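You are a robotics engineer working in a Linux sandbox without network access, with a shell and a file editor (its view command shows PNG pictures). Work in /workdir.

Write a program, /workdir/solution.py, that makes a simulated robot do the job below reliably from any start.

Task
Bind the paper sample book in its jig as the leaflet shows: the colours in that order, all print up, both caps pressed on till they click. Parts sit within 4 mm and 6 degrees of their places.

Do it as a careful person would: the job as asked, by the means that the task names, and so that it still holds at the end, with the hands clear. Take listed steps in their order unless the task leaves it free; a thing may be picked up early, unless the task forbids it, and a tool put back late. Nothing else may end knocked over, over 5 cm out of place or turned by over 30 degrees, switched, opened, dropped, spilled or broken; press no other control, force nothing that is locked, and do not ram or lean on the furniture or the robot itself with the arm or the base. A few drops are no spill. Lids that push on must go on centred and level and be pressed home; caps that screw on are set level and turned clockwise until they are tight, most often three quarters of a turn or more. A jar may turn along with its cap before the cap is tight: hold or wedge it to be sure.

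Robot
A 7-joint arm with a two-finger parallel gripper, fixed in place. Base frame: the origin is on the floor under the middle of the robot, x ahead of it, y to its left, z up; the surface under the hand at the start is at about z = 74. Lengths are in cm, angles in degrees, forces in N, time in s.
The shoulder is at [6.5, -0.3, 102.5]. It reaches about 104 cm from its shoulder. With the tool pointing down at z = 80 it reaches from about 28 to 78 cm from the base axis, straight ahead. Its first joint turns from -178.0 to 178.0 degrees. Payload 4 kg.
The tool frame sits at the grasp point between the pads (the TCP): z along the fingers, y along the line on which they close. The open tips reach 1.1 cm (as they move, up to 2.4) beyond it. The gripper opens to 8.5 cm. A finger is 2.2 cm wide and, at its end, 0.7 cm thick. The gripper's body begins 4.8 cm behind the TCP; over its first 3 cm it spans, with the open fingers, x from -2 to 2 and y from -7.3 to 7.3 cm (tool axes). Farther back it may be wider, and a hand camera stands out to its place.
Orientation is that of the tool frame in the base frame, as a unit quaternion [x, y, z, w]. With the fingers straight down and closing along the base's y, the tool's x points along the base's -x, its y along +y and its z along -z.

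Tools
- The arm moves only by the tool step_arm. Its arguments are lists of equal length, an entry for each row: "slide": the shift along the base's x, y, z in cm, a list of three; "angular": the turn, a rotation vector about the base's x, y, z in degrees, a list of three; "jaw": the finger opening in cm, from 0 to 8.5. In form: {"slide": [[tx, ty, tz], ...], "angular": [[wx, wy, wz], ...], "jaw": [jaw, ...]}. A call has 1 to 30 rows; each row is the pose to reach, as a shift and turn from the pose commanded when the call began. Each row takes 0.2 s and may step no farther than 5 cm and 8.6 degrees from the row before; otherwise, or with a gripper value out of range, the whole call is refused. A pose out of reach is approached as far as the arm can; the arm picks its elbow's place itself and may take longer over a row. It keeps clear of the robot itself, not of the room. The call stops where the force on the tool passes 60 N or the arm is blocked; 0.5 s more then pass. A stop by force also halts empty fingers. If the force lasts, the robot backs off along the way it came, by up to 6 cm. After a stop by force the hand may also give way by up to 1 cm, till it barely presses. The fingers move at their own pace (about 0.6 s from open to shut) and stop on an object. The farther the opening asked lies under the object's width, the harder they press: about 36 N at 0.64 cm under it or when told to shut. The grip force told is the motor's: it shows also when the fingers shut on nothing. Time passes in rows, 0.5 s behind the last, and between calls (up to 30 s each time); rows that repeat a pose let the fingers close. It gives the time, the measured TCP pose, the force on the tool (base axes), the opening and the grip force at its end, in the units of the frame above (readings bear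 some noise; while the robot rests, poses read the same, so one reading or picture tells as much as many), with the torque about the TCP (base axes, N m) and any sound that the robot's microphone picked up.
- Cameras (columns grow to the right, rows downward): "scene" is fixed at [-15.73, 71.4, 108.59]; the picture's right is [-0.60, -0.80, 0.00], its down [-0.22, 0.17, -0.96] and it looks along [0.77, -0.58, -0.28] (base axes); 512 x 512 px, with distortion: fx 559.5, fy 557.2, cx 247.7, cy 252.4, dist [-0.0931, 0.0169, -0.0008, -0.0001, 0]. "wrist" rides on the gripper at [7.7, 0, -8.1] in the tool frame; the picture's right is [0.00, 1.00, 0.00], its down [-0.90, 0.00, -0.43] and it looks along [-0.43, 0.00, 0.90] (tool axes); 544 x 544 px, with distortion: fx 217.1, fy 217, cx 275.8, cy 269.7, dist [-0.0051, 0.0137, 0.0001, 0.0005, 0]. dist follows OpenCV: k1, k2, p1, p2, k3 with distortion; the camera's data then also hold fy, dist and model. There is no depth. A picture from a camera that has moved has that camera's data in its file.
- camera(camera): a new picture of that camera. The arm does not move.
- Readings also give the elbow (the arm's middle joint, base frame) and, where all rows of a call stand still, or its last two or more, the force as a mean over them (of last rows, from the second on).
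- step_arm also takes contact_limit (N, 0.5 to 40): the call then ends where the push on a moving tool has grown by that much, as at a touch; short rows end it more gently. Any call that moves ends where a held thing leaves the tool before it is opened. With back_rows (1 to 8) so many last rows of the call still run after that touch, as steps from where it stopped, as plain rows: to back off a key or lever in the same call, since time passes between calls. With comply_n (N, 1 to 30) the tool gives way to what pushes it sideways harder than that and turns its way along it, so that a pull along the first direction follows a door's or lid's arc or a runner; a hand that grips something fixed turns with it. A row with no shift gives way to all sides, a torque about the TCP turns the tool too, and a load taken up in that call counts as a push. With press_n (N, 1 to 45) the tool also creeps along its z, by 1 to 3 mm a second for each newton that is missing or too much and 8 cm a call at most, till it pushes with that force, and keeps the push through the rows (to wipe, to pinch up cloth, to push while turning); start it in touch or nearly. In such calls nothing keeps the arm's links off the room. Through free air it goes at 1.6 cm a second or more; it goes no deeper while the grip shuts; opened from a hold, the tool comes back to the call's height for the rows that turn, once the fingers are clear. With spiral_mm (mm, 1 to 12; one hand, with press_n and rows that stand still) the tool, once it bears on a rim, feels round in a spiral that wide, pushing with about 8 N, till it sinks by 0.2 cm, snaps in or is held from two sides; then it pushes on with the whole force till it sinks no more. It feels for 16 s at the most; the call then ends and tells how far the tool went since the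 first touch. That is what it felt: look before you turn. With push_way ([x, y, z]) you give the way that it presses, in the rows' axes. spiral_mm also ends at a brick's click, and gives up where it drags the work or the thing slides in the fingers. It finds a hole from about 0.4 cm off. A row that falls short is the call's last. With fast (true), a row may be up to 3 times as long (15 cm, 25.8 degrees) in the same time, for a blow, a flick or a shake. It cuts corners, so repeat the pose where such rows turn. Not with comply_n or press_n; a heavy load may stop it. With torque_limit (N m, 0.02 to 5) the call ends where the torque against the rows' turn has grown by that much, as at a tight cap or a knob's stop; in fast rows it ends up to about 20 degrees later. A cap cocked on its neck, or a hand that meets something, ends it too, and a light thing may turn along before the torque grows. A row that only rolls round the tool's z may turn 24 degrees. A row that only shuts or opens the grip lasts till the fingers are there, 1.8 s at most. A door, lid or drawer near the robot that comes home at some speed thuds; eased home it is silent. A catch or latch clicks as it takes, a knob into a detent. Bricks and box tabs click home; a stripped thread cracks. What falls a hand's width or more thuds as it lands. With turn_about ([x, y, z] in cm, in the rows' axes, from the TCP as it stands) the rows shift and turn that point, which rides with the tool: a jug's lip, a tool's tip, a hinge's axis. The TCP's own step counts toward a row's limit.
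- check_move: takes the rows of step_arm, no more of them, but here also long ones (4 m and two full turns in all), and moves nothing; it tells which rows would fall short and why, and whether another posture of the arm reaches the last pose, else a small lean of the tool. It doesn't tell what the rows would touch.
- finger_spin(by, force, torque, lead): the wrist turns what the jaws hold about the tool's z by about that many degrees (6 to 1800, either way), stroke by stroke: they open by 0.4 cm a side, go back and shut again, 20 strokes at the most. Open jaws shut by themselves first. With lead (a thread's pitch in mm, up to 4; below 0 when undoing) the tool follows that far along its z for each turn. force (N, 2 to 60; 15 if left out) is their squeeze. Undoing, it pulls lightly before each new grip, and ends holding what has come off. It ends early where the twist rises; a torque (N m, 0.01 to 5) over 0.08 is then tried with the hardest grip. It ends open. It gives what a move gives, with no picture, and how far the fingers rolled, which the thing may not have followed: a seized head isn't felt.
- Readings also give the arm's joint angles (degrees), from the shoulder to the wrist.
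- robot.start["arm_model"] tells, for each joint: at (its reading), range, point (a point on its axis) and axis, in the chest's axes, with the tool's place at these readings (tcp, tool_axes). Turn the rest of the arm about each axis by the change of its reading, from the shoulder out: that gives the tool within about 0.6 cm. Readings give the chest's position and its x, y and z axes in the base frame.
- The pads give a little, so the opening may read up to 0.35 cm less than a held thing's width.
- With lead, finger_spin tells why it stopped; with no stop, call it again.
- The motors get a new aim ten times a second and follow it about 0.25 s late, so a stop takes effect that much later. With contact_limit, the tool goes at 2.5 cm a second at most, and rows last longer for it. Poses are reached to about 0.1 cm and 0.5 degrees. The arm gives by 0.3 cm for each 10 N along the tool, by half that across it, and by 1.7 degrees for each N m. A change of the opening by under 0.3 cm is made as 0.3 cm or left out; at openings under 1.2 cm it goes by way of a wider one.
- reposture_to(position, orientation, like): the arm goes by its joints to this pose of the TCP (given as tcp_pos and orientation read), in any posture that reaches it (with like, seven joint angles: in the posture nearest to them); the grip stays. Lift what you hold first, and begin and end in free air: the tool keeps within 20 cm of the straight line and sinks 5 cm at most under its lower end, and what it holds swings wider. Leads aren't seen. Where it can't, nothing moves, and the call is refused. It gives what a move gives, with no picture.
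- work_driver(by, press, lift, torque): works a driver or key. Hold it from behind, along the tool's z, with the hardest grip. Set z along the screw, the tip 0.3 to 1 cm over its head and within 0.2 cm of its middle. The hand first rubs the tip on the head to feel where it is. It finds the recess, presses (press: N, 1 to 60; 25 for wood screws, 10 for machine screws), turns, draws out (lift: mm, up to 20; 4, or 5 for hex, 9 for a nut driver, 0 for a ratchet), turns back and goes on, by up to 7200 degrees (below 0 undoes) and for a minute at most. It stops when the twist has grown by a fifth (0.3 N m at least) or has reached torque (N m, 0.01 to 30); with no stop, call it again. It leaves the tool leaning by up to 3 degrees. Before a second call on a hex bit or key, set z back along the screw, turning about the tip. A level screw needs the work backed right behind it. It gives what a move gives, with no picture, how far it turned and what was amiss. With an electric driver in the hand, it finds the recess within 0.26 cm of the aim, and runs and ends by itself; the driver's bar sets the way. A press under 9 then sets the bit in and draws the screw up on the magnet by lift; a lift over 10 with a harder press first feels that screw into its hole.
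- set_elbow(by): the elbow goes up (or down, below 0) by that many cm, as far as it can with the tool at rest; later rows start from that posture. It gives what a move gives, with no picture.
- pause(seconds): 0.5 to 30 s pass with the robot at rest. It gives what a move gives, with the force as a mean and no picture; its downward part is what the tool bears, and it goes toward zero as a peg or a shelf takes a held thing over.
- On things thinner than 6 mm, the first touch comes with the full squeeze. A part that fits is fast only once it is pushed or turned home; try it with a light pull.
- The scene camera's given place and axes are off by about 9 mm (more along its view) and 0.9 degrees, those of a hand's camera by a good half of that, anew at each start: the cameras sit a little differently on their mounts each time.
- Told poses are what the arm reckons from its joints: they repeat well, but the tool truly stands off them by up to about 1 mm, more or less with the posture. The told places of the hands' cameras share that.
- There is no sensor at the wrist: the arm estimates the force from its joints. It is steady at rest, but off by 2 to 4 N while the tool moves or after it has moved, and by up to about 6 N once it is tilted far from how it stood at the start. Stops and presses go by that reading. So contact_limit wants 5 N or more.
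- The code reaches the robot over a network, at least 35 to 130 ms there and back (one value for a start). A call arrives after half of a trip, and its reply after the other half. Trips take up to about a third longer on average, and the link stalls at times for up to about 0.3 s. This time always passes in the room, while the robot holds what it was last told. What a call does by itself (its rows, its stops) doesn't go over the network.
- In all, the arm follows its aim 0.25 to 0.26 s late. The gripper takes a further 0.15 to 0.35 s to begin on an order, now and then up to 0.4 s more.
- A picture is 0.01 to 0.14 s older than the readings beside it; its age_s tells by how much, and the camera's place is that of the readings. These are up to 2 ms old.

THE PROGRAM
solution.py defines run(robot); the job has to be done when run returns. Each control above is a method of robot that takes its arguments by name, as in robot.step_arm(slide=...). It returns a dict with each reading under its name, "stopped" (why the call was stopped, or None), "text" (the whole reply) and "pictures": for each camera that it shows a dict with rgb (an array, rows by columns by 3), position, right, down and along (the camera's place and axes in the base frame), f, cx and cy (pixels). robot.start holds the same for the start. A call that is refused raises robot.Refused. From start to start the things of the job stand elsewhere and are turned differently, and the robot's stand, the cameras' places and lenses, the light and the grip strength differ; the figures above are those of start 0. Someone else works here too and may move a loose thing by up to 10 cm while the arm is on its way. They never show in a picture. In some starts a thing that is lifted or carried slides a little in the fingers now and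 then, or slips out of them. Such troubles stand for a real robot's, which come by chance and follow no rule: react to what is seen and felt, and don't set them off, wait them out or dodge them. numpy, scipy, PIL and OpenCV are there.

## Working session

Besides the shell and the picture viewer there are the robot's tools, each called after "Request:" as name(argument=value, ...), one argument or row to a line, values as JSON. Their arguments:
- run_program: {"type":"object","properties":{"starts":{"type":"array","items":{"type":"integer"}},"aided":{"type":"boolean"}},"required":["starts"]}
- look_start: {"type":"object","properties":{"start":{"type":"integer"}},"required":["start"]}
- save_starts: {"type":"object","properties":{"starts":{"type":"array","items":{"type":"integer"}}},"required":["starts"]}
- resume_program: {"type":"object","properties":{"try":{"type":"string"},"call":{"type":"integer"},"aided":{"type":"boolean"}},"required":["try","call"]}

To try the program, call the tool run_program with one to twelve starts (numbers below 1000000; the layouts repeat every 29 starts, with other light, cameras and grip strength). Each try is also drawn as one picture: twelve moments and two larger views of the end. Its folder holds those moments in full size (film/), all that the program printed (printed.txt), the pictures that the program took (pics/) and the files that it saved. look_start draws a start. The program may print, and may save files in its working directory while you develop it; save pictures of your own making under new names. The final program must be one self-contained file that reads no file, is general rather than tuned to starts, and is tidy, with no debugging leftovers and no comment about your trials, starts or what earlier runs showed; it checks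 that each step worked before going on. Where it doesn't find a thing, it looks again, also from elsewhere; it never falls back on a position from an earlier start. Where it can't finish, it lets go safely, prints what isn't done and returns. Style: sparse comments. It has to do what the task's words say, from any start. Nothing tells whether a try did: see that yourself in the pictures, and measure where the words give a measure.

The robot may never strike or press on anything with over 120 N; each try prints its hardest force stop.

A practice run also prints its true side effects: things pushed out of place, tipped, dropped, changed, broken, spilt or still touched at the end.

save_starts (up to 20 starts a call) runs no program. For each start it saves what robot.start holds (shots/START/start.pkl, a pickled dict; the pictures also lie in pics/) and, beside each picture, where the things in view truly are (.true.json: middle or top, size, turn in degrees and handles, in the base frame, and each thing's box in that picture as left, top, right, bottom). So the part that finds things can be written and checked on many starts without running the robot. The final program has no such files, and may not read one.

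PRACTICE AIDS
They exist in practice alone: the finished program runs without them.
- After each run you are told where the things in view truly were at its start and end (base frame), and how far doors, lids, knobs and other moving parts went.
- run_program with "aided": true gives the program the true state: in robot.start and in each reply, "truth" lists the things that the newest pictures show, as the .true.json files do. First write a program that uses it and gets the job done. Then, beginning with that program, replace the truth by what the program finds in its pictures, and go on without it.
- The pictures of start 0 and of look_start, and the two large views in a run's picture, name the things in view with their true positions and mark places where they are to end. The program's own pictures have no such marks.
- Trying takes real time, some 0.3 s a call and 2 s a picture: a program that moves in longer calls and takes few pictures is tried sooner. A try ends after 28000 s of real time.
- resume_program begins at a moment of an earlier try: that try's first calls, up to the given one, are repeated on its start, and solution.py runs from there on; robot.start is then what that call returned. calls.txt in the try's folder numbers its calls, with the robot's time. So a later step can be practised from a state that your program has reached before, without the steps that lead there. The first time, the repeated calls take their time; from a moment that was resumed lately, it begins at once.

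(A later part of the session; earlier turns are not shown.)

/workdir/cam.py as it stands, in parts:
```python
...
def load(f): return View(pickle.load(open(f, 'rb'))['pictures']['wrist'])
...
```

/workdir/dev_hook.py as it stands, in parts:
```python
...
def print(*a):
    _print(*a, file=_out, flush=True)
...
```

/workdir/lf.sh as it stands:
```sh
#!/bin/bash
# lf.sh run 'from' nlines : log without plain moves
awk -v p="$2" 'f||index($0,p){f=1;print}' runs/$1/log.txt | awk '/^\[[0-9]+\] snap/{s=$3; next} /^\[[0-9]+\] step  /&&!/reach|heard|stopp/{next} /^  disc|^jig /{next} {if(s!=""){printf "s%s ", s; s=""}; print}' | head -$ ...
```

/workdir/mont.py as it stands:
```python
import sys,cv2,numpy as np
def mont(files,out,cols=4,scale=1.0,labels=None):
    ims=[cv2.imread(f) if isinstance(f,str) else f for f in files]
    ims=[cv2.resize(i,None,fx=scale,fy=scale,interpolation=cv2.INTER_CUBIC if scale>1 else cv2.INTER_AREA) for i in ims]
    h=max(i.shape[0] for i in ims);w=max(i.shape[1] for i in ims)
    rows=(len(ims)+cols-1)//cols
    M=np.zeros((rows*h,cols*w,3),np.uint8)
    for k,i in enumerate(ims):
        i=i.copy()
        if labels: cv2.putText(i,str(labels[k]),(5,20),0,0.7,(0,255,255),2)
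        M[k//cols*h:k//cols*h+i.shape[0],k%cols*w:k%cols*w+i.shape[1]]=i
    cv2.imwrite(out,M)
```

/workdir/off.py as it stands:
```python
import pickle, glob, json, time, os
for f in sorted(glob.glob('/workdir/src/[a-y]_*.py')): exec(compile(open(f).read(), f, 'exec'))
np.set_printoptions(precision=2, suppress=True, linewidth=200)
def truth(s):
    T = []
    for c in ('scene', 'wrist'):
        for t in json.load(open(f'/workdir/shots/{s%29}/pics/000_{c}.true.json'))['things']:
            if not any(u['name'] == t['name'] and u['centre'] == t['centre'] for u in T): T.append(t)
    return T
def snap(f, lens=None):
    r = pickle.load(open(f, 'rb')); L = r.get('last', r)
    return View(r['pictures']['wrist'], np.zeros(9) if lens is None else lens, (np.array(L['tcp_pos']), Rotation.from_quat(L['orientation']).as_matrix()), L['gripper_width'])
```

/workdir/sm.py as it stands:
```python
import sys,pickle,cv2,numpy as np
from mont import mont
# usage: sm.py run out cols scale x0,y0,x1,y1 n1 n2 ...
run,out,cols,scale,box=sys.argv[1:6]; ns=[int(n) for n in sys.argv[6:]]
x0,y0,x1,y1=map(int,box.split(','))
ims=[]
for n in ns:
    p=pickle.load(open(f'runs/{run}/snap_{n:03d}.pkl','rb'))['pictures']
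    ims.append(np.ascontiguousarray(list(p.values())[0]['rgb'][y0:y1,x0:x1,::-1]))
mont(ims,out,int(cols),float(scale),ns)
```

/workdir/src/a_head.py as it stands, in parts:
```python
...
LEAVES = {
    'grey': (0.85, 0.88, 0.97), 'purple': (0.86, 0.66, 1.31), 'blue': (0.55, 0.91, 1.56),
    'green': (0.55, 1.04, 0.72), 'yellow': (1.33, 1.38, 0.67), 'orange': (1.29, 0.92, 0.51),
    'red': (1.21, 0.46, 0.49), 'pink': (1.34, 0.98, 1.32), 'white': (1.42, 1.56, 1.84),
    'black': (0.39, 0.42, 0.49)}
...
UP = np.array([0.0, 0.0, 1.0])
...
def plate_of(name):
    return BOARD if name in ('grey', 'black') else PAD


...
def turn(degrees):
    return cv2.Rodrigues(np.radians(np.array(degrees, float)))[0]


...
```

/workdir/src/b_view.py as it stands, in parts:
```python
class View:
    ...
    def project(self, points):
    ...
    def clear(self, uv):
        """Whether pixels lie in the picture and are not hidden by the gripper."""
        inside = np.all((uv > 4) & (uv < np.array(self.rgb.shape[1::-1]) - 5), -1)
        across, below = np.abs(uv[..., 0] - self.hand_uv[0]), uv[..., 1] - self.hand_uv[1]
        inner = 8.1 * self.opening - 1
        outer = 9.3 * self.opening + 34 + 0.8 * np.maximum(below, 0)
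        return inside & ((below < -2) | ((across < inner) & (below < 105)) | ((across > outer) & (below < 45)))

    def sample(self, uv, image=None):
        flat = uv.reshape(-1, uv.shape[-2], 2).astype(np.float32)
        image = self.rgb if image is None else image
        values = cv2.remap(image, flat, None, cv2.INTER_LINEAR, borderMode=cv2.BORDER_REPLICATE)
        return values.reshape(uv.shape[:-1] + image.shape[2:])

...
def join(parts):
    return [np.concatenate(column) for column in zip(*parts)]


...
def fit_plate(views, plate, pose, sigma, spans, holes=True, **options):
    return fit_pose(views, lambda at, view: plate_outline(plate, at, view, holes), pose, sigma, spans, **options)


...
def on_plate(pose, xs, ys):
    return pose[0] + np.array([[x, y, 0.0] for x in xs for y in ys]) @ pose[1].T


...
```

Request:
run_program(
  starts=[4,7,8,10,13,19],
  aided=true,
)

```text
start 4: the program ran to its end; ended at 1584 s after 1150 calls; force stops 0; side effects: none; picture: runs/023_start4/film.png
truly, at the start (base frame, cm): binding jig middle [63.1, 31.2, 76.3], turned 90.0 degrees; grey punched board middle [37.5, 32.6, 76.0], turned -45.0 degrees; purple sample pad middle [81.7, 1.8, 76.2], turned -45.0 degrees; blue sample pad middle [39.7, 57.3, 76.2], turned -45.0 degrees; green sample pad middle [77.1, 19.9, 76.2], turned -45.0 degrees; yellow sample pad middle [26.2, 43.9, 76.2], turned -45.0 degrees; orange sample pad middle [70.4, 13.2, 76.2], turned -45.0 degrees; red sample pad middle [44.3, 39.3, 76.2], turned -45.0 degrees; pink sample pad middle [88.5, 8.6, 76.2], turned -45.0 degrees; white sample pad middle [33.0, 50.6, 76.2], turned -45.0 degrees; black title board middle [51.0, 46.0, 76.0], turned -45.0 degrees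; brass binding post middle [62.3, 7.1, 79.0], turned -45.0 degrees; brass binding post middle [66.5, 2.9, 79.0], turned -45.0 degrees; brass post cap middle [52.8, 15.6, 75.8], turned 170.0 degrees; brass post cap middle [63.6, -2.3, 75.8], turned 81.0 degrees; sample book board middle [57.3, 26.2, 74.9], turned -45.0 degrees
truly, at the end (base frame, cm): binding jig middle [63.1, 31.2, 76.3], turned 90.0 degrees; grey punched board middle [63.2, 31.2, 77.5], turned 90.0 degrees; purple sample pad middle [63.1, 31.2, 78.0], turned 90.0 degrees; blue sample pad middle [63.0, 31.2, 78.7], turned 91.0 degrees; green sample pad middle [63.1, 31.2, 79.4], turned 91.0 degrees; yellow sample pad middle [63.1, 31.2, 80.1], turned 91.0 degrees; orange sample pad middle [63.2, 31.2, 80.8], turned 90.0 degrees; red sample pad middle [63.1, 31.2, 81.5], turned 91.0 degrees; pink sample pad middle [63.1, 31.2, 82.2], turned 91.0 degrees; white sample pad middle [63.1, 31.2, 82.9], turned 91.0 degrees; black title board middle [63.3, 31.8, 84.0], turned -90.0 degrees; brass post cap middle [52.8, 15.6, 75.8], turned 170.0 degrees; brass post cap middle [63.6, -2.3, 75.8], turned 81.0 degrees; sample book board middle [57.3, 26.2, 74.9], turned -45.0 degrees; sample book leaflet middle [71.3, 58.9, 87.3], turned -41.0 degrees
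first post: it slipped out of the fingers
first post: the first post is not where it was
first post: the fingers missed the first post
second post: the arm cannot unwind (it found no way there; nothing moved)
second post: it slipped out of the fingers
blue: it slipped out of the fingers
red: it slipped out of the fingers
pink: it slipped out of the fingers
black: it slipped out of the fingers
black: the black leaf does not go down the posts
black: the black leaf does not go over the posts
black: the black leaf is not on the posts
black: the black leaf does not go over the posts
black: the black is not where it was
black: the black leaf does not go over the posts
black: the black is not where it was
FAILED the black is not where it was

start 7: the program ran to its end; ended at 1001 s after 694 calls; force stops 0; side effects: none; picture: runs/023_start7/film.png
truly, at the start (base frame, cm): binding jig middle [60.4, 24.3, 76.3], turned -167.0 degrees; grey punched board middle [41.1, 29.1, 76.0], turned -45.0 degrees; purple sample pad middle [85.3, -1.7, 76.2], turned -45.0 degrees; blue sample pad middle [43.2, 53.8, 76.2], turned -45.0 degrees; green sample pad middle [80.7, 16.3, 76.2], turned -45.0 degrees; yellow sample pad middle [29.8, 40.4, 76.2], turned -45.0 degrees; orange sample pad middle [74.0, 9.6, 76.2], turned -45.0 degrees; red sample pad middle [47.8, 35.8, 76.2], turned -45.0 degrees; pink sample pad middle [92.0, 5.0, 76.2], turned -45.0 degrees; white sample pad middle [36.5, 47.1, 76.2], turned -45.0 degrees; black title board middle [54.5, 42.5, 76.0], turned -45.0 degrees; brass binding post middle [65.8, 3.6, 79.0], turned -45.0 degrees; brass binding post middle [70.1, -0.6, 79.0], turned -45.0 degrees; brass post cap middle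 [76.7, -0.3, 75.8], turned 0.0 degrees; brass post cap middle [62.0, 8.8, 75.8], turned 62.0 degrees; sample book board middle [60.9, 22.7, 74.9], turned -45.0 degrees
truly, at the end (base frame, cm): binding jig middle [60.4, 24.3, 76.3], turned -167.0 degrees; grey punched board middle [60.4, 24.3, 77.5], turned -167.0 degrees; purple sample pad middle [60.4, 24.3, 78.0], turned -167.0 degrees; blue sample pad middle [60.5, 24.3, 78.7], turned -166.0 degrees; green sample pad middle [60.4, 24.3, 79.4], turned -167.0 degrees; yellow sample pad middle [60.5, 24.4, 80.1], turned -167.0 degrees; orange sample pad middle [60.5, 24.3, 80.8], turned -167.0 degrees; red sample pad middle [60.5, 24.3, 81.5], turned -167.0 degrees; pink sample pad middle [60.5, 24.3, 82.2], turned -167.0 degrees; white sample pad middle [60.5, 24.3, 82.9], turned -167.0 degrees; black title board middle [60.5, 24.4, 83.4], turned -167.0 degrees; brass post cap middle [65.5, 27.3, 84.3], turned 68.0 degrees; brass post cap middle [66.2, 23.9, 84.3], turned 120.0 degrees; sample book board middle [60.9, 22.7, 74.9], turned -45.0 degrees
blue: it slipped out of the fingers
green: it slipped out of the fingers
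red: it slipped out of the fingers
pink: it slipped out of the fingers
black: it slipped out of the fingers
first cap: it slipped out of the fingers
second cap: it slipped out of the fingers
finished

start 8: the program crashed; ended at 1340 s after 943 calls; force stops 0; side effects: none; picture: runs/023_start8/film.png
truly, at the start (base frame, cm): binding jig middle [47.7, 23.3, 76.3], turned -133.0 degrees; grey punched board middle [30.5, 39.7, 76.0], turned -45.0 degrees; purple sample pad middle [74.7, 8.9, 76.2], turned -45.0 degrees; blue sample pad middle [32.6, 64.4, 76.2], turned -45.0 degrees; green sample pad middle [70.1, 26.9, 76.2], turned -45.0 degrees; yellow sample pad middle [19.2, 51.0, 76.2], turned -45.0 degrees; orange sample pad middle [63.4, 20.2, 76.2], turned -45.0 degrees; red sample pad middle [37.2, 46.4, 76.2], turned -45.0 degrees; pink sample pad middle [81.4, 15.6, 76.2], turned -45.0 degrees; white sample pad middle [25.9, 57.7, 76.2], turned -45.0 degrees; black title board middle [43.9, 53.1, 76.0], turned -45.0 degrees; brass binding post middle [55.2, 14.2, 79.0], turned -45.0 degrees; brass binding post middle [59.5, 10.0, 79.0], turned -45.0 degrees; brass post cap middle [79.0, 29.4, 74.8], turned -51.0 degrees; brass post cap middle [57.0, 4.1, 75.8], turned -54.0 degrees
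truly, at the end (base frame, cm): binding jig middle [47.7, 23.3, 76.3], turned -133.0 degrees; grey punched board middle [47.7, 23.4, 77.5], turned -133.0 degrees; purple sample pad middle [47.6, 23.3, 78.0], turned -133.0 degrees; blue sample pad middle [47.6, 23.4, 78.7], turned -133.0 degrees; green sample pad middle [47.6, 23.3, 79.4], turned -133.0 degrees; yellow sample pad middle [47.7, 23.4, 80.1], turned -133.0 degrees; orange sample pad middle [47.7, 23.4, 80.8], turned -133.0 degrees; red sample pad middle [47.6, 23.4, 81.5], turned -134.0 degrees; pink sample pad middle [47.7, 23.4, 82.2], turned -134.0 degrees; white sample pad middle [47.7, 23.4, 82.9], turned -134.0 degrees; black title board middle [47.6, 23.4, 83.4], turned -134.0 degrees; brass post cap middle [50.2, 28.5, 84.3], turned 3.0 degrees; brass post cap middle [51.1, 27.1, 84.1], turned -66.0 degrees
truly, parts that move: brown mailer right inner wall turns from 90 (shut) to 0 (open) degrees: -0 at the start, -0 to -0 on the way, -0 at the end
first post: it slipped out of the fingers
second post: it slipped out of the fingers
green: it slipped out of the fingers
yellow: it slipped out of the fingers
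pink: it slipped out of the fingers
white: it slipped out of the fingers
first cap: the first cap is not where it was
first cap: it slipped out of the fingers
second cap: it slipped out of the fingers
second cap: the second cap is not to be found
Traceback (most recent call last):
  File "solution.py", line 1868, in run
    else: job.bind()
          ~~~~~~~~^^
  File "solution.py", line 1774, in bind
    self.recover(part)
    ~~~~~~~~~~~~^^^^^^
  File "solution.py", line 1761, in recover
    part.sure = self.in_place(part)
                ~~~~~~~~~~~~~^^^^^^
  File "solution.py", line 1724, in in_place
    if isinstance(part, Post) or part is not self.last_held or gap(part.pose[0], bench.jig[0]) > 10:
                                                                   ~~~~~~~~~^^^
TypeError: 'NoneType' object is not subscriptable

start 10: the program ran to its end; ended at 1035 s after 824 calls; force stops 0; side effects: binding post is still touched; picture: runs/023_start10/film.png
truly, at the start (base frame, cm): binding jig middle [46.1, 27.2, 76.3], turned 8.0 degrees; grey punched board middle [30.5, 39.7, 76.0], turned -45.0 degrees; purple sample pad middle [74.7, 8.9, 76.2], turned -45.0 degrees; blue sample pad middle [32.6, 64.4, 76.2], turned -45.0 degrees; green sample pad middle [70.1, 26.9, 76.2], turned -45.0 degrees; yellow sample pad middle [19.2, 51.0, 76.2], turned -45.0 degrees; orange sample pad middle [63.4, 20.2, 76.2], turned -45.0 degrees; red sample pad middle [37.2, 46.4, 76.2], turned -45.0 degrees; pink sample pad middle [81.4, 15.6, 76.2], turned -45.0 degrees; white sample pad middle [25.9, 57.7, 76.2], turned -45.0 degrees; black title board middle [43.9, 53.1, 76.0], turned -45.0 degrees; brass binding post middle [55.2,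 14.2, 79.0], turned -45.0 degrees; brass binding post middle [59.5, 10.0, 79.0], turned -45.0 degrees; brass post cap middle [50.7, 11.4, 75.8], turned -139.0 degrees; brass post cap middle [68.4, -4.8, 75.8], turned -41.0 degrees
truly, at the end (base frame, cm): binding jig middle [46.2, 27.2, 76.3], turned 8.0 degrees; grey punched board middle [30.5, 39.7, 76.0], turned -45.0 degrees; purple sample pad middle [74.7, 8.9, 76.2], turned -45.0 degrees; blue sample pad middle [32.6, 64.4, 76.2], turned -45.0 degrees; green sample pad middle [70.1, 27.0, 76.2], turned -45.0 degrees; yellow sample pad middle [19.2, 51.0, 76.2], turned -45.0 degrees; orange sample pad middle [63.4, 20.2, 76.2], turned -45.0 degrees; red sample pad middle [37.2, 46.4, 76.2], turned -45.0 degrees; pink sample pad middle [81.4, 15.6, 76.2], turned -45.0 degrees; white sample pad middle [25.9, 57.7, 76.2], turned -45.0 degrees; black title board middle [43.9, 53.1, 76.0], turned -45.0 degrees; brass binding post middle [44.9, 25.3, 77.7], turned -82.0 degrees; brass binding post middle [46.6, 20.7, 78.9], turned 60.0 degrees; brass post cap middle [50.7, 11.4, 75.8], turned -139.0 degrees; brass post cap middle [68.5, -4.8, 75.8], turned -41.0 degrees; sample book board middle [50.3, 33.3, 74.9], turned -45.0 degrees
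second post: it slipped out of the fingers
first post: the post does not go into its socket
first post: the post does not go into its socket
first post: the post does not go into its socket
first post: the post does not go into its socket
first post: the post does not go into its socket
first post: there is no place to set the first post down
first post: there is no place to set the first post down
first post: there is no place to set the first post down
FAILED there is no place to set the first post down

start 13: the program ran to its end; ended at 1099 s after 710 calls; force stops 0; side effects: none; picture: runs/023_start13/film.png
truly, at the start (base frame, cm): binding jig middle [54.0, 15.8, 76.3], turned 63.0 degrees; grey punched board middle [34.0, 22.0, 76.0], turned -45.0 degrees; purple sample pad middle [78.2, -8.8, 76.2], turned -45.0 degrees; blue sample pad middle [36.1, 46.7, 76.2], turned -45.0 degrees; green sample pad middle [73.6, 9.3, 76.2], turned -45.0 degrees; yellow sample pad middle [22.7, 33.3, 76.2], turned -45.0 degrees; orange sample pad middle [66.9, 2.5, 76.2], turned -45.0 degrees; red sample pad middle [40.7, 28.7, 76.2], turned -45.0 degrees; pink sample pad middle [84.9, -2.1, 76.2], turned -45.0 degrees; white sample pad middle [29.4, 40.0, 76.2], turned -45.0 degrees; black title board middle [47.4, 35.4, 76.0], turned -45.0 degrees; brass binding post middle [58.8, -3.5, 79.0], turned -45.0 degrees; brass binding post middle [63.0, -7.7, 79.0], turned -45.0 degrees; brass post cap middle [62.9, -14.1, 75.8], turned -55.0 degrees; brass post cap middle [66.1, -11.2, 75.8], turned 96.0 degrees; sample book board middle [53.8, 15.6, 74.9], turned -45.0 degrees
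truly, at the end (base frame, cm): binding jig middle [54.0, 15.8, 76.3], turned 63.0 degrees; grey punched board middle [52.3, 19.3, 77.5], turned 95.0 degrees; purple sample pad middle [78.2, -8.8, 76.2], turned -45.0 degrees; blue sample pad middle [36.1, 46.7, 76.2], turned -45.0 degrees; green sample pad middle [73.6, 9.3, 76.2], turned -45.0 degrees; yellow sample pad middle [22.7, 33.3, 76.2], turned -45.0 degrees; orange sample pad middle [66.9, 2.5, 76.2], turned -45.0 degrees; red sample pad middle [40.7, 28.7, 76.2], turned -45.0 degrees; pink sample pad middle [84.9, -2.1, 76.2], turned -45.0 degrees; white sample pad middle [29.4, 40.0, 76.2], turned -45.0 degrees; black title board middle [47.4, 35.4, 76.0], turned -45.0 degrees; brass binding post middle [53.0, 10.1, 80.6], turned -10.0 degrees; brass binding post middle [50.0, 11.7, 80.6], turned -27.0 degrees; brass post cap middle [62.9, -14.1, 75.8], turned -55.0 degrees; brass post cap middle [66.1, -11.2, 75.8], turned 96.0 degrees; sample book board middle [53.8, 15.6, 74.9], turned -45.0 degrees
first post: it slipped out of the fingers
second post: it slipped out of the fingers
grey: it slipped out of the fingers
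grey: the grey leaf is not on the posts
first post: there is no way to grip the first post
first post: the first post is not to be found
first post: the first post is not to be found
first post: the first post is not to be found
first post: the first post is not to be found
first post: the first post is not to be found
first post: the first post is not to be found
FAILED the first post is not to be found

start 19: the program ran to its end; ended at 996 s after 639 calls; force stops 0; side effects: binding post on the floor; sample back is still touched; picture: runs/023_start19/film.png
truly, at the start (base frame, cm): binding jig middle [42.3, 17.5, 76.3], turned -42.0 degrees; grey punched board middle [26.9, 29.1, 76.0], turned -45.0 degrees; purple sample pad middle [71.1, -1.7, 76.2], turned -45.0 degrees; blue sample pad middle [29.1, 53.8, 76.2], turned -45.0 degrees; green sample pad middle [66.5, 16.3, 76.2], turned -45.0 degrees; yellow sample pad middle [15.6, 40.4, 76.2], turned -45.0 degrees; orange sample pad middle [59.8, 9.6, 76.2], turned -45.0 degrees; red sample pad middle [33.7, 35.8, 76.2], turned -45.0 degrees; pink sample pad middle [77.9, 5.0, 76.2], turned -45.0 degrees; white sample pad middle [22.3, 47.1, 76.2], turned -45.0 degrees; black title board middle [40.4, 42.5, 76.0], turned -45.0 degrees; brass binding post middle [51.7, 3.6, 79.0], turned -45.0 degrees; brass binding post middle [55.9, -0.6, 79.0], turned -45.0 degrees; brass post cap middle [46.2, 3.7, 75.8], turned -146.0 degrees; brass post cap middle [67.2, -14.0, 75.8], turned -108.0 degrees; sample book board middle [46.7, 22.7, 74.9], turned -45.0 degrees
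truly, at the end (base frame, cm): binding jig middle [42.3, 17.5, 76.3], turned -42.0 degrees; grey punched board middle [27.5, 29.7, 77.6], turned -43.0 degrees; purple sample pad middle [71.1, -1.7, 76.2], turned -45.0 degrees; blue sample pad middle [29.1, 53.8, 76.2], turned -45.0 degrees; green sample pad middle [66.6, 16.3, 76.2], turned -45.0 degrees; yellow sample pad middle [15.6, 40.4, 76.2], turned -45.0 degrees; orange sample pad middle [59.8, 9.6, 76.2], turned -45.0 degrees; red sample pad middle [33.7, 35.8, 76.2], turned -45.0 degrees; pink sample pad middle [77.9, 5.0, 76.2], turned -45.0 degrees; white sample pad middle [22.4, 47.1, 76.2], turned -45.0 degrees; black title board middle [40.4, 42.5, 76.0], turned -45.0 degrees; brass binding post middle [32.6, 23.1, 76.9], turned 89.0 degrees; brass post cap middle [46.3, 3.7, 75.8], turned -146.0 degrees; brass post cap middle [67.2, -14.0, 75.8], turned -108.0 degrees; sample book board middle [46.8, 22.7, 74.9], turned -45.0 degrees
first post: it slipped out of the fingers
second post: it slipped out of the fingers
first post: the post does not go into its socket
second post: the second post is not to be found
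second post: there is no place to set the second post down
first post: there is no place to set the first post down
first post: there is no place to set the first post down
first post: there is no place to set the first post down
first post: there is no place to set the first post down
first post: there is no place to set the first post down
first post: something is in the way of the fingers at the first post
FAILED something is in the way of the fingers at the first post
```

```bash
cd /workdir && ./lf.sh 023_start4 '=== begin first post' 34 170; echo ...; ./lf.sh 023_start4 '=== begin black' 30 170
```

```text
=== begin first post 49
s21 post shares [0.92 0.48 0.5  0.43 0.43] [66.59  2.84 75.15] [ 0. -0.  1.]
s22 confirm first post [66.62  2.88 75.15] [ 0.03  0.04 -0.  ] [-0.07  0.12  0.  ] 0.81
s23 confirm first post [66.58  2.89 75.15] [-0.04  0.01 -0.  ] [-0.08  0.12  0.  ] 0.9
[67] {cl: 8} 103.4 [66.6, 2.88, 82.24] yaw 2.7 tilt 0.0 F [-2.0, 1.8, -0.6] w 2.67 0.1  
first post: it slipped out of the fingers
=== begin first post 74
s26 post shares [0.41 0.59 0.61 0.52 0.48] [59.78 13.96 76.87] [-0.47  0.85 -0.23]
s27 confirm first post [59.56 13.84 76.84] [-0.23 -0.12 -0.03] [ 0.02 -0.03 -0.16] 0.41
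first post: the first post is not where it was
=== begin first post 89
[91] repo  151.8 [51.33, 15.66, 107.96] yaw 19.0 tilt 0.2 F [-1.5, 0.6, 0.3] w 2.65 0.0  
s30 post shares [0.47 0.84 0.84 0.84 0.84] [59.81 13.29 75.96] [-0.46  0.89 -0.01]
s31 confirm first post [59.79 13.28 75.97] [-0.02 -0.02  0.01] [ 0.01  0.   -0.33] 0.77
s32 confirm first post [59.79 13.28 75.99] [-0.   -0.    0.02] [ 0.04  0.02 -0.2 ] 0.71
[109] {cl: 8} 178.8 [57.4, 18.02, 77.8] yaw -63.0 tilt 61.8 F [0.4, 0.1, 0.7] w 2.6 0.1  
first post: the fingers missed the first post
=== begin first post 112
s35 post shares [0.57 0.71 0.7  0.67 0.7  0.92 0.47 0.55 0.54 0.47] [62.33  7.11 75.14] [-0. -0.  1.]
s36 confirm first post [62.35  7.13 75.14] [ 0.02  0.02 -0.  ] [0.06 0.1  0.  ] 0.87
s37 confirm first post [62.37  7.12 75.14] [ 0.02 -0.01 -0.  ] [-0.18  0.06  0.  ] 0.87
[128] {cl: 8} 205.0 [62.41, 7.08, 82.35] yaw 7.2 tilt -0.3 F [-1.7, 0.4, 0.3] w 2.55 0.0  
s38 held first post [-0.14  0.05  7.22] [-0.15  0.05 -0.  ] [ 0.07 -1.41  0.  ] 0.87
[136] {cl: 6} 216.7 [64.97, 23.62, 84.55] yaw 53.4 tilt 0.9 F [-1.9, 0.4, -0.5] w 0.6 37.4 STOP 9 
felt [ 0.06 -0.03  0.05]
s39 held first post [-0.21 -0.    7.27] [-0.06 -0.05 -0.  ] [ 0.27 -0.58  0.  ] 0.83
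[143] {cl: 6} 224.2 [64.85, 25.6, 83.96] yaw 53.4 tilt 1.8 F [-1.8, 0.6, -0.7] w 0.6 37.9 STOP 9 
insert [0. 0. 0.] -0.5905982755510593
s40 confirm first post [64.99 25.67 76.68] [ 0.07  0.08 -0.  ] [ 0.02 -0.11 -0.  ] 0.85
=== done first post
=== begin second post 146
s43 post shares [0.58 0.71 0.7  0.68 0.69 0.53 0.39 0.42 0.44 0.43 0.54 0.5  0.5  0.44 0.4  0.37 0.33 0.4  0.36 0.31] [58.4  12.68 76.  ] [-0.32  0.95 -0.03]
s44 confirm second post [58.39 12.68 75.96] [-0.01 -0.   -0.04] [-0.04 -0.02 -0.18] 0.72
s45 confirm second post [58.35 12.66 75.88] [-0.05 -0.02 -0.08] [ 0.04  0.   -0.37] 0.77
...
=== begin black 648
s145 confirm black [51.05 45.97 76.05] [-0.02  0.03 -0.07] [0.02 0.27 0.11] 0.95
s146 confirm black [51.03 45.97 76.06] [-0.02  0.01  0.01] [ 0.1  -0.45 -0.01] 0.97
[656] {cl: 8} 996.3 [51.07, 45.93, 77.38] yaw 135.0 tilt 0.1 F [-1.2, 1.5, 0.5] w 7.28 0.0  
s147 held black [0.03 0.07 1.35] [-0.02  0.07 -0.04] [ 0.36 -0.11 -0.03] 0.86
black: it slipped out of the fingers
s148 === begin black 667
s166 confirm black [56.38 43.85 75.94] [-0.07 -0.03 -0.02] [ 0.54 -0.16 -0.07] 0.78
s167 confirm black [56.4  43.86 75.9 ] [ 0.02  0.02 -0.04] [-0.08  0.03  0.04] 0.77
[708] {cl: 8} 1069.5 [54.27, 42.61, 77.58] yaw -155.0 tilt 2.4 F [1.7, 1.5, -0.4] w 7.25 0.0  
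s168   searched 0.54 0.58
held black [-2.44 -0.01  1.6 ] [ 0.1  -0.01 -0.02] [-0.07  0.3  -0.02] 0.54
s169   searched 0.52 0.64
held black [-1.64 -0.07  1.71] [ 0.81 -0.06  0.11] [-0.11 -1.86  0.36] 0.64
[720] {cl: 6} 1091.2 [63.18, 29.57, 86.07] yaw -89.8 tilt 1.9 F [-1.3, -0.6, 2.0] w 5.6 35.1  
lower 83.91876093099678 [0. 0. 0.] 0.0936237639074875
s170   searched 0.63 0.7
held black [-1.59 -0.12  1.63] [ 0.04 -0.05 -0.08] [ 0.3   1.53 -0.41] 0.63
s171   searched 0.64 0.68
held black [-1.56 -0.1   1.61] [ 0.04  0.02 -0.02] [ 0.11  0.24 -0.02] 0.64
[731] {cl: 6} 1102.6 [63.11, 29.61, 86.14] yaw -90.0 tilt 0.1 F [-0.8, 0.1, -0.6] w 5.6 35.6 STOP 6 
lower 83.91876093099678 [0. 0. 0.] 0.31638685120144316
s172   searched 0.65 0.65
held black [-1.56 -0.09  1.6 ] [-0.    0.01 -0.01] [0.21 0.17 0.05] 0.65
s173   searched 0.6 0.66
held black [-1.59 -0.09  1.6 ] [-0.03 -0.    0.  ] [ 0.23  0.26 -0.02] 0.6
[740] {cl: 6} 1112.2 [63.34, 29.64, 86.17] yaw -90.2 tilt 0.0 F [-1.2, 2.7, 3.9] w 5.6 34.9  
lower 83.91876093099678 [0.1 0.  0. ] 0.36429691656026364
s174   searched 0.66 0.72
held black [-1.57 -0.07  1.61] [0.02 0.03 0.01] [-0.4  -0.24 -0.06] 0.66
```

```bash
cd /workdir && python3 sm.py 023_start4 v/a.png 4 0.6 60,40,484,464 25 26 29 32 149 150 165 167; cat > tr.py <<'E'
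# tr.py run pattern n... : true poses at snaps
import pickle,sys
run,pat=sys.argv[1:3]
for n in sys.argv[3:]:
    T=pickle.load(open(f'runs/{run}/snap_{int(n):03d}.pkl','rb'))['truth'] or []
    print(n,[(t['centre'],t.get('yaw'),t.get('size')) for t in T if pat in t['name']])
E
python3 tr.py 023_start4 'binding post' 25 26 29 32; python3 tr.py 023_start4 black 149 167; python3 -c "
import pickle
print([t for t in pickle.load(open('/workdir/runs/023_start4/snap_029.pkl','rb'))['truth'] if 'binding post' in t['name']])"
```

```text
25 [([62.3, 7.1, 79.0], -45.0, [1.6, 1.6, 7.6]), ([58.0, 16.7, 75.8], -145.0, [1.6, 1.6, 7.6])]
26 [([62.3, 7.1, 79.0], -45.0, [1.6, 1.6, 7.6]), ([58.0, 16.7, 75.8], -145.0, [1.6, 1.6, 7.6])]
29 [([62.3, 7.1, 79.0], -45.0, [1.6, 1.6, 7.6]), ([58.0, 16.7, 75.8], -145.0, [1.6, 1.6, 7.6])]
32 [([62.3, 7.1, 79.0], -45.0, [1.6, 1.6, 7.6]), ([58.0, 16.7, 75.8], -145.0, [1.6, 1.6, 7.6])]
149 [([56.3, 43.9, 75.9], -154.0, [13.5, 5.6, 0.3])]
167 [([56.3, 43.9, 75.9], -154.0, [13.5, 5.6, 0.3])]
[{'name': 'brass binding post', 'centre': [62.3, 7.1, 79.0], 'size': [1.6, 1.6, 7.6], 'yaw': -45.0, 'tilt': 0, 'foot_top_z': [75.2, 82.8]}, {'name': 'brass binding post', 'centre': [58.0, 16.7, 75.8], 'size': [1.6, 1.6, 7.6], 'yaw': -145.0, 'tilt': 94, 'foot_top_z': [74.4, 77.1]}]
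```

View /workdir/v/a.png

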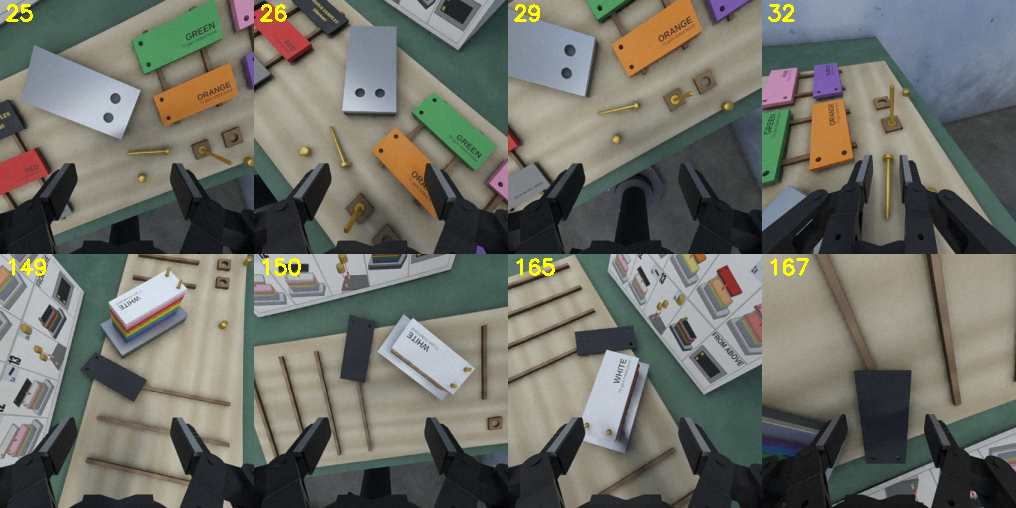

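```bash
cd /workdir && ./lf.sh 023_start10 '=== begin second post' 24 150 | grep -v confirm; echo ...; ./lf.sh 023_start13 '=== begin grey' 24 190 | grep -v confirm; echo ...;  ./lf.sh 023_start19 '=== begin first post' 44 150 | grep -v confirm
```

```text
=== begin second post 90
s29 post shares [0.92 0.47 0.44 0.43 0.43] [59.51 10.02 75.21] [ 0.   -0.02  1.  ]
[107] {cl: 8} 151.1 [59.6, 10.08, 82.34] yaw 10.1 tilt 0.2 F [-1.1, 0.3, 0.3] w 2.57 0.2  
second post: it slipped out of the fingers
=== begin first post 114
s34 post shares [0.72 0.72 0.49 0.44 0.35 0.31 0.35 0.52 0.46 0.35 0.33 0.35 0.54 0.44 0.45 0.47 0.88 0.9  0.56 0.55 0.46 0.45] [45.65 23.62 77.32] [ 
[130] {cl: 8} 184.8 [45.83, 23.75, 84.47] yaw 15.7 tilt 0.3 F [0.6, 0.0, -0.5] w 2.64 0.0  
s37 held first post [-0.39  0.05  7.15] [-0.31  0.05 -0.02] [-0.32 -3.07 -0.02] 0.97
[138] {cl: 6} 195.7 [38.71, 24.47, 84.49] yaw 35.4 tilt 4.0 F [-0.2, 0.2, 1.3] w 0.59 28.3 STOP 9 
felt [-0.01  0.05 -0.  ]
s38 held first post [-0.51  0.09  7.14] [-0.12  0.03 -0.01] [-0.02 -1.21 -0.  ] 0.97
[145] {cl: 6} 202.2 [40.86, 24.66, 84.8] yaw 35.4 tilt 4.6 F [-2.1, -0.5, 0.6] w 0.59 28.5 STOP 3 
insert [0. 0. 0.] 0.31063415923624405
[148] {cl: 6} 205.5 [40.79, 24.76, 84.78] yaw 35.5 tilt 4.7 F [-0.6, -0.5, -1.0] w 0.59 28.6 STOP 4 
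insert [0.09 0.   0.  ] 0.290634159236248
[150] {cl: 6} 207.8 [40.72, 24.8, 84.8] yaw 35.4 tilt 5.1 F [0.2, -0.8, -0.3] w 0.59 28.5 STOP 4 
insert [0.05 0.08 0.  ] 0.31063415923624405
[155] {cl: 6} 212.9 [40.54, 24.75, 84.8] yaw 35.4 tilt 4.7 F [0.1, -0.9, -0.6] w 0.59 28.9 STOP 4 
insert [-0.04  0.08  0.  ] 0.31063415923624405
[159] {cl: 6} 217.0 [40.62, 24.64, 84.79] yaw 35.3 tilt 4.9 F [-0.9, 1.1, -0.2] w 0.59 28.5 STOP 4 
...
=== begin grey 171
[179] {cl: 8} 265.9 [33.93, 22.06, 77.41] yaw 135.2 tilt -0.3 F [-2.0, -0.4, 1.2] w 7.29 0.0  
s50 held grey [-0.03 -0.01  1.38] [ 0.02 -0.01  0.  ] [-0.39  0.67  0.01] 0.95
grey: it slipped out of the fingers
s51 hang grey [0.47 0.53 0.5  0.42 0.41 0.44 0.47 0.46 0.49 0.5  0.39 0.41 0.42 0.42 0.44 0.65 0.49 0.55 0.5  0.56 0.45 0.56 0.5 ] [-0.04 -0.08  5.11] [-0.69  0.04 -0.05]
=== begin grey 191
s52 hang grey [0.5  0.5  0.5  0.38 0.4  0.43 0.37 0.44 0.46 0.51 0.43 0.45 0.48 0.41 0.48 0.55 0.44 0.53 0.51 0.57 0.47 0.63 0.5 ] [ 0.   -0.02  6.53] [-0.14 -0.41 -0.05]
grey: the grey leaf is not on the posts
s53 hang grey [0.45 0.48 0.48 0.41 0.35 0.44 0.42 0.43 0.48 0.44 0.43 0.38 0.39 0.42 0.42 0.59 0.45 0.49 0.44 0.5  0.39 0.54 0.46] [-0.03 -0.    5.27] [-2.08  0.73 -0.05]
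=== begin first post 194
s56 post shares [] None None
s62 post shares [] None None
s65 post shares [0.38 0.48 0.45 0.42 0.46] [34.52 34.08 76.14] [-0.98 -0.14 -0.14]
s68 post shares [0.33 0.48 0.35 0.35 0.37] [46.82 29.01 75.18] [-0.68  0.73 -0.04]
s71 post shares [0.46 0.74 0.51 0.7  0.51 0.45 0.58 0.57 0.58 0.62] [77.6  24.65 75.12] [-0.61  0.78 -0.13]
first post: there is no way to grip the first post
=== begin first post 259
s74 post shares [] None None
s85 post shares [0.49 0.46 0.51 0.45 0.5  0.52 0.45 0.43 0.42 0.45] [ 62.82 -14.2   75.21] [-0.    0.01  1.  ]
s88 post shares [0.5  0.43 0.48 0.48 0.46 0.42 0.43 0.47 0.42 0.42] [ 62.87 -14.09  75.2 ] [-0.02  0.01  1.  ]
s91 post shares [0.42 0.45 0.38 0.39 0.44 0.32 0.5  0.35 0.29 0.41 0.41 0.39 0.4  0.4  0.38 0.27 0.4  0.34 0.41 0.35] [43.11 47.94 75.86] [ 0.75 -0.65 -0.15]
s94 post shares [0.43 0.41 0.42 0.41 0.39] [79.86  4.88 75.2 ] [ 0. -0.  1.]
...
=== begin first post 58
s27 post shares [0.74 0.42 0.43 0.37 0.37 0.24 0.31 0.34 0.35 0.27 0.8  0.47 0.43 0.44 0.43] [55.97 -0.52 75.12] [0.   0.01 1.  ]
[76] {cl: 8} 123.8 [55.96, -0.52, 82.22] yaw -0.6 tilt -0.2 F [-2.0, -1.0, -1.6] w 2.55 0.1  
first post: it slipped out of the fingers
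=== begin first post 83
s32 post shares [0.9  0.94 0.45 0.43 0.37 0.32] [39.63 19.68 77.28] [-0. -0.  1.]
[99] {cl: 8} 161.5 [39.83, 19.78, 84.39] yaw 30.4 tilt -0.3 F [-1.0, 1.5, -0.4] w 2.63 0.2  
s35 held first post [-0.36 -0.12  7.11] [-0.4  -0.12 -0.02] [-0.16 -3.93 -0.  ] 0.9
[107] {cl: 6} 172.6 [35.57, 21.36, 84.42] yaw 3.0 tilt 2.7 F [-1.1, 0.1, 0.2] w 0.59 31.1 STOP 8 
felt [-0.02 -0.05  0.01]
s36 held first post [-0.27 -0.09  7.13] [0.1  0.03 0.01] [-0.09  1.   -0.  ] 0.9
[114] {cl: 6} 180.6 [36.94, 20.1, 83.83] yaw 3.0 tilt 3.0 F [-1.7, 2.0, -1.1] w 0.59 31.0 STOP 8 
insert [0. 0. 0.] -0.5928689189342009
=== done first post
=== begin second post 117
s40 post shares [0.86 0.39 0.36 0.38 0.35] [51.71  3.8  75.14] [-0.  0.  1.]
[134] {cl: 8} 207.6 [51.75, 3.88, 82.25] yaw 4.8 tilt -0.3 F [-1.3, -0.6, -1.3] w 2.55 0.1  
second post: it slipped out of the fingers
=== begin first post 141
s45 post shares [0.66 0.69 0.51 0.49 0.3  0.2  0.79 0.84 0.46 0.49 0.38 0.35] [37.66 24.39 77.31] [-0. -0.  1.]
[157] {cl: 8} 242.5 [37.69, 24.48, 84.49] yaw 37.7 tilt -0.0 F [-1.7, -0.4, -2.4] w 2.63 0.1  
s48 held first post [-0.17 -0.1   7.16] [-0.19 -0.1  -0.01] [-0.14 -1.8  -0.  ] 0.86
[165] {cl: 6} 254.1 [35.53, 21.42, 84.48] yaw 3.1 tilt 1.3 F [-2.0, 0.7, -2.4] w 0.59 30.9 STOP 8 
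felt [-0.05 -0.04  0.03]
s49 held first post [-0.14 -0.06  7.19] [0.04 0.03 0.  ] [-0.33  0.44 -0.01] 0.88
[172] {cl: 6} 260.9 [37.18, 20.02, 84.91] yaw 3.2 tilt 0.8 F [-1.5, 3.5, 0.3] w 0.59 30.9 STOP 3 
insert [0. 0. 0.] 0.4298009651097061
[177] {cl: 6} 266.4 [37.08, 20.08, 84.88] yaw 2.6 tilt 1.5 F [-0.7, 1.4, 0.8] w 0.59 31.4 STOP 3 
insert [0.09 0.   0.  ] 0.399800965109705
[182] {cl: 6} 272.0 [36.98, 20.23, 84.83] yaw 3.2 tilt 1.5 F [-2.3, 0.7, -2.5] w 0.59 31.7 STOP 4 
insert [0.05 0.08 0.  ] 0.3498009651097078
[187] {cl: 6} 277.6 [37.07, 20.07, 84.87] yaw 3.1 tilt 0.5 F [0.2, 0.3, -2.0] w 0.59 31.3 STOP 4 
insert [-0.04  0.08  0.  ] 0.38980096510971407
[190] {cl: 6} 280.9 [36.9, 20.14, 84.86] yaw 3.1 tilt 1.1 F [-2.0, 0.6, -0.1] w 0.59 31.3 STOP 3 
insert [-0.09  0.    0.  ] 0.37980096510970895
```

```bash
cd /workdir && for f in runs/0{12,13,14,15,16,17,18,19,20,21}_*/log.txt; do [ -f $f ] && awk -v f=$f '/=== begin/{p=$3} /left the tool/{print substr(f,6,12), p, prev2, "|", $0} {if ($0 ~ /^\[[0-9]+\] step/) {prev2=prev; match($0,/ [0-9]+\.[0-9]+ \[[^]]*\]/); prev2=substr($0,RSTART,RLENGTH)}}' $f; done | sed -E 's/\[[0-9]+\] step//; s/yaw.*stopped in/ /; s/: the held.*//' | cut -c1-150; ls runs | wc -l
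```

```text
018_start14/ black  609.8 [50.91, 46.04, 88.58] |   613.6 [59.24, 42.02, 88.6]   row 17
020_start15/ black  870.8 [54.59, 42.48, 88.46] |   873.1 [55.91, 31.47, 88.53]   row 9
020_start2/l first  121.2 [69.83, -0.66, 93.6] |   122.7 [70.84, 12.13, 93.55]   row 5
020_start25/ first  103.9 [63.15, -0.56, 84.37] |   105.1 [63.1, -0.47, 93.56]   row 5
021_start12/ grey  183.2 [38.22, 31.7, 79.42] |   184.6 [38.2, 31.74, 88.06]   row 4
021_start12/ purple  287.3 [81.47, 1.97, 77.67] |   288.8 [81.52, 1.96, 79.67]   row 4
021_start12/ purple  313.6 [81.57, 1.93, 79.64] |   315.2 [81.59, 1.93, 88.63]   row 4
021_start12/ purple  340.8 [81.32, 1.77, 88.61] |   345.2 [37.3, 32.74, 88.56]   row 20
021_start28/ green  305.1 [49.87, 10.31, 85.76] |  {'contact_limit': 8} 306.3 [49.86, 10.31, 83.94]   row 4
56
```

```bash
cd /workdir && ./lf.sh 023_start19 'does not go into' 200 170 | grep -v "confirm\|^insert\|STOP [0-9] $" | head -32; echo ...; ./lf.sh 023_start10 'does not go into' 400 170 | grep -v "confirm\|^insert\|STOP [0-9] $" | tail -22; grep -B6 "cannot unwind" runs/023_start4/log.txt | cut -c1-200
```

```text
first post: the post does not go into its socket
[261] {cl: 6} 363.3 [37.62, 24.34, 84.43] yaw 37.5 tilt 1.6 F [-1.1, -1.6, -1.2] w 0.59 31.2 STOP 11 
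=== begin first post 264
s52 post shares [0.81 0.82 0.43 0.43 0.41 0.38] [36.5  23.73 77.33] [-0. -0.  1.]
[280] {cl: 8} 390.4 [36.57, 23.77, 84.49] yaw 38.1 tilt -0.2 F [1.4, 0.6, 1.4] w 2.55 0.1  
s55 held first post [-0.12 -0.14  7.16] [-0.14 -0.14 -0.  ] [-0.24 -1.28  0.  ] 0.87
felt [-0.06  0.06  0.03]
s56 held first post [-0.14 -0.1   7.19] [-0.02  0.04  0.  ] [-0.29 -0.17 -0.  ] 0.94
=== done first post
=== begin second post 298
s60 post shares [] None None
s66 post shares [0.27 0.34 0.34 0.32 0.35] [46.43  3.23 76.31] [-0.54  0.78 -0.31]
s67 [338] repo  491.5 [18.46, 46.42, 107.99] yaw 74.9 tilt 0.1 F [0.3, 2.4, -2.8] w 8.51 0.0  
s69 post shares [0.23 0.17 0.19 0.19 0.12 0.29 0.25 0.3  0.38 0.4  0.23 0.2  0.21 0.24 0.25 0.17 0.23 0.23 0.16 0.13] [18.51 34.1  76.47] [-0.72  0.69 -0.08]
s70 [351] repo  521.2 [18.41, 46.39, 108.0] yaw 75.0 tilt 0.1 F [-1.7, 0.5, -2.9] w 8.51 0.0  
s72 post shares [0.22 0.27 0.36 0.38 0.37 0.19 0.19 0.21 0.2  0.17 0.26 0.2  0.22 0.2  0.24] [18.59 33.94 76.19] [-0.71  0.69 -0.09]
s73 [364] repo  550.2 [18.47, 46.37, 108.0] yaw 75.1 tilt 0.2 F [-1.2, 0.8, -0.2] w 8.51 0.0  
s75 post shares [0.18 0.19 0.16 0.18 0.14 0.29 0.39 0.45 0.46 0.35 0.19 0.24 0.27 0.23 0.25] [18.53 34.03 76.51] [-0.71  0.71 -0.03]
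s83 post shares [0.23 0.22 0.22 0.24 0.23 0.18 0.26 0.27 0.25 0.15] [76.64 -6.22 76.02] [-0.69 -0.7  -0.18]
s86 post shares [0.25 0.29 0.29 0.3  0.23] [46.53  3.55 75.88] [-0.57  0.75 -0.34]
s89 post shares [0.2  0.25 0.22 0.24 0.26] [73.07 11.3  77.84] [-0.06  0.98 -0.2 ]
s92 post shares [0.21 0.3  0.26 0.21 0.22 0.1  0.22 0.18 0.14 0.11 0.22 0.22 0.27 0.25 0.25 0.14 0.15 0.15 0.16 0.15] [34.53 47.73 75.94] [-0.14 -0.98 -0.14]
second post: the second post is not to be found
=== begin first post 423
s93 [429]  657.5 [28.0, 27.02, 88.49] yaw -36.9 tilt 37.7 F [0.3, -0.2, -4.0] w 8.51 0.0  ["out of reach, approached as far as the arm can: row 1 (row 1: the arm would me
[430]  658.3 [28.0, 27.02, 88.49] yaw -36.9 tilt 37.7 F [0.3, -0.3, -4.0] w 8.51 0.0  ["out of reach, approached as far as the arm can: row 1 (row 1: the arm would meet t
[431] repo  664.9 [36.38, 37.25, 108.06] yaw 50.7 tilt 0.2 F [-1.0, -1.5, -3.1] w 8.51 0.0  
s95 post shares [0.59 0.62 0.49 0.51 0.26 0.2 ] [37.04 20.2  77.29] [-0. -0.  1.]
[443] {cl: 8} 681.9 [37.28, 20.3, 84.36] yaw 33.2 tilt -0.1 F [0.7, 0.5, -1.7] w 2.59 0.1  
s98 held first post [-0.04 -0.15  7.09] [-0.15 -0.15  0.  ] [-0.26 -1.41 -0.  ] 0.89
felt [-0.07 -0.04  0.6 ]
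s99   searched 0.67 0.92
...
s65   searched 0.79 1.0
held first post [ 1.74 -0.01  5.  ] [ 0.17 -0.01 -0.09] [-0.01  3.26  0.01] 1.0
felt [0.01 0.04 0.19]
s66 held first post [ 1.68 -0.    5.22] [-0.19  0.01  0.09] [-0.01 -2.66  0.02] 0.82
first post: the post does not go into its socket
[747] {cl: 6} 906.8 [47.62, 19.4, 78.54] yaw 137.0 tilt 68.9 F [4.4, 0.7, 2.2] w 0.59 27.8 STOP 11 
=== begin first post 750
s69 post shares [0.49 0.48 0.92 0.92 0.91 0.38] [43.81 22.96 78.31] [ 0.68 -0.65 -0.33]
[768] {cl: 8} 947.2 [47.24, 19.79, 78.73] yaw -43.2 tilt -0.0 F [-0.4, -0.5, 0.3] w 2.61 0.1  
first post: there is no place to set the first post down
[775] {cl: 6} 960.0 [47.3, 19.76, 78.74] yaw -43.3 tilt 0.1 F [-0.6, -1.3, 1.0] w 0.59 28.3 STOP 11 
=== begin first post 778
s74 post shares [0.44 0.63 0.9  0.9  0.9 ] [43.74 22.97 78.35] [ 0.69 -0.64 -0.33]
[795] {cl: 8} 989.7 [47.33, 19.85, 78.75] yaw -42.7 tilt -0.1 F [-0.2, -0.9, 0.9] w 2.57 0.1  
first post: there is no place to set the first post down
[802] {cl: 6} 1002.4 [47.4, 19.86, 78.72] yaw -42.7 tilt -0.1 F [-0.5, 0.3, 0.7] w 0.59 28.8 STOP 11 
=== begin first post 805
s79 post shares [0.43 0.51 0.92 0.91 0.91 0.84] [43.83 23.02 78.33] [ 0.7  -0.64 -0.33]
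[822] {cl: 8} 1032.3 [47.37, 19.98, 78.73] yaw -42.5 tilt 0.0 F [-0.5, -1.1, -0.5] w 2.61 0.2  
first post: there is no place to set the first post down
FAILED there is no place to set the first post down
lens [-0.26 -0.05 -0.14  0.31 -0.95  0.01  0.75 -0.38  1.34] floor 74.03380017329398
[164] step  255.0 [56.71, 17.76, 81.56] yaw -71.7 tilt 62.1 F [-2.7, 0.0, 1.2] M [-0.14, -0.27, 0.52] w 2.65 0.0  
[165] step {'contact_limit': 8} 257.6 [56.71, 17.73, 77.47] yaw -71.7 tilt 62.1 F [-2.5, 0.0, 3.3] M [0.35, 0.04, 0.36] w 2.65 0.1  
[166] step  259.3 [56.7, 17.74, 77.48] yaw -72.1 tilt 62.0 F [-2.6, 0.7, 2.1] M [0.03, -0.29, 0.49] w 0.6 38.0  
[167] step  260.7 [56.69, 17.73, 79.51] yaw -72.1 tilt 62.0 F [-1.0, -0.3, -1.0] M [-0.32, 0.04, 0.15] w 0.6 38.1  
[168] step  262.5 [56.69, 17.72, 91.62] yaw -72.1 tilt 62.0 F [-1.6, -0.1, 2.8] M [0.22, -0.05, 0.33] w 0.6 38.1  
[169] step  263.8 [56.69, 17.78, 98.64] yaw -72.1 tilt 62.0 F [-2.2, -0.2, 0.6] M [-0.01, -0.29, 0.31] w 0.6 38.3  
second post: the arm cannot unwind (it found no way there; nothing moved)
```

```bash
cd /workdir && cat runs/02[013]_*/log.txt | awk '/^jig /{print $NF}' | sort -n | awk '{a[NR]=$1} END{print NR, a[1],a[2],a[3],a[5],a[10],a[20],a[40],a[int(NR/2)]}'; cat > t22.py <<'E'
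exec(open('off.py').read())
import re,sys
def ink(view,pose):
    xs, ys = np.linspace(-6, 4, 51), np.linspace(-2, 2, 21)
    uv=view.project(on_plate(pose, xs, ys)); seen=view.clear(uv).reshape(51,21)
    grey=np.log(view.sample(uv).sum(-1)+30).reshape(51,21)
    d=np.abs(grey-np.median(grey,axis=1,keepdims=True))
    return np.percentile(d[seen],95)
for run in sys.argv[1:]:
    S=pickle.load(open(f'runs/{run}/state.pkl','rb')); n=None; out={}
    for line in open(f'runs/{run}/log.txt'):
        m=re.match(r'\[\d+\] snap (\d+)',line)
        if m: n=int(m[1])
        w=line.split()
        if line.startswith('confirm') and w[1] in LEAVES:
            r=pickle.load(open(f'runs/{run}/snap_{n:03d}.pkl','rb')); t=[t for t in r['truth'] if t['name'].startswith(w[1])][0]
            v=snap(f'runs/{run}/snap_{n:03d}.pkl',S['lens']); pl=plate_of(w[1])
            pose=np.array(t['centre'])+pl.height/2*UP,turn([0,0,t['yaw']+180])
            pose=fit_plate([v],pl,pose,(0.3,0.3,.1,1,2,2),(4,2,1.5))[0]
            out.setdefault(w[1],[]).append(f"{ink(v,pose):.2f}"+('*' if t['tilt']>90 else ''))
    print(run,*[f"{k}:{'/'.join(v)}" for k,v in out.items()])
E
python3 t22.py 023_start4 021_start0 021_start12 021_start5 021_start17 2>&1 | cut -c1-420
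```

```text
309 0.0 0.0 0.0 0.0 0.28 0.35 0.39 0.54
023_start4 grey:0.13/0.16 purple:0.25/0.26/0.30/0.28 blue:0.16/0.20/0.17/0.19 green:0.21/0.20 yellow:0.26/0.30 orange:0.21/0.23 red:0.14/0.17/0.11/0.13 pink:0.20/0.24/0.16/0.20/0.19/0.23 white:0.24/0.24 black:0.72/0.68/0.09*/0.10*/0.11*/0.10*/0.14*/0.13*/0.09*/0.10*/0.13*/0.12*/0.10*/0.10*
021_start0 grey:0.13/0.17 purple:0.22/0.24/0.27/0.28 blue:0.17/0.22 green:0.17/0.18 yellow:0.25/0.27 orange:0.19/0.23 red:0.15/0.17 pink:0.16/0.18/0.14/0.17 white:0.19/0.23 black:0.67/0.65
021_start12 grey:0.16/0.20/0.16/0.21 purple:0.20/0.24/0.23/0.25/0.26/0.25/0.29/0.34 blue:0.18/0.29 green:0.20/0.21/0.24/0.26 yellow:0.31/0.34 orange:0.26/0.33 red:0.17/0.20 pink:0.21/0.30/0.15/0.21 white:0.28/0.36 black:0.74/0.71
021_start5 grey:0.14/0.18 purple:0.21/0.24 blue:0.18/0.24 green:0.18/0.19 yellow:0.24/0.33 orange:0.20/0.21 red:0.15/0.18 pink:0.14/0.18/0.16/0.18 white:0.21/0.30 black:0.67/0.67
021_start17 grey:0.13/0.17 purple:0.15/0.21/0.24/0.25 blue:0.17/0.22 green:0.14/0.16/0.20/0.22 yellow:0.29/0.29 orange:0.20/0.20 red:0.14/0.17 pink:0.17/0.22/0.19/0.19 white:0.22/0.25 black:0.66/0.64
```

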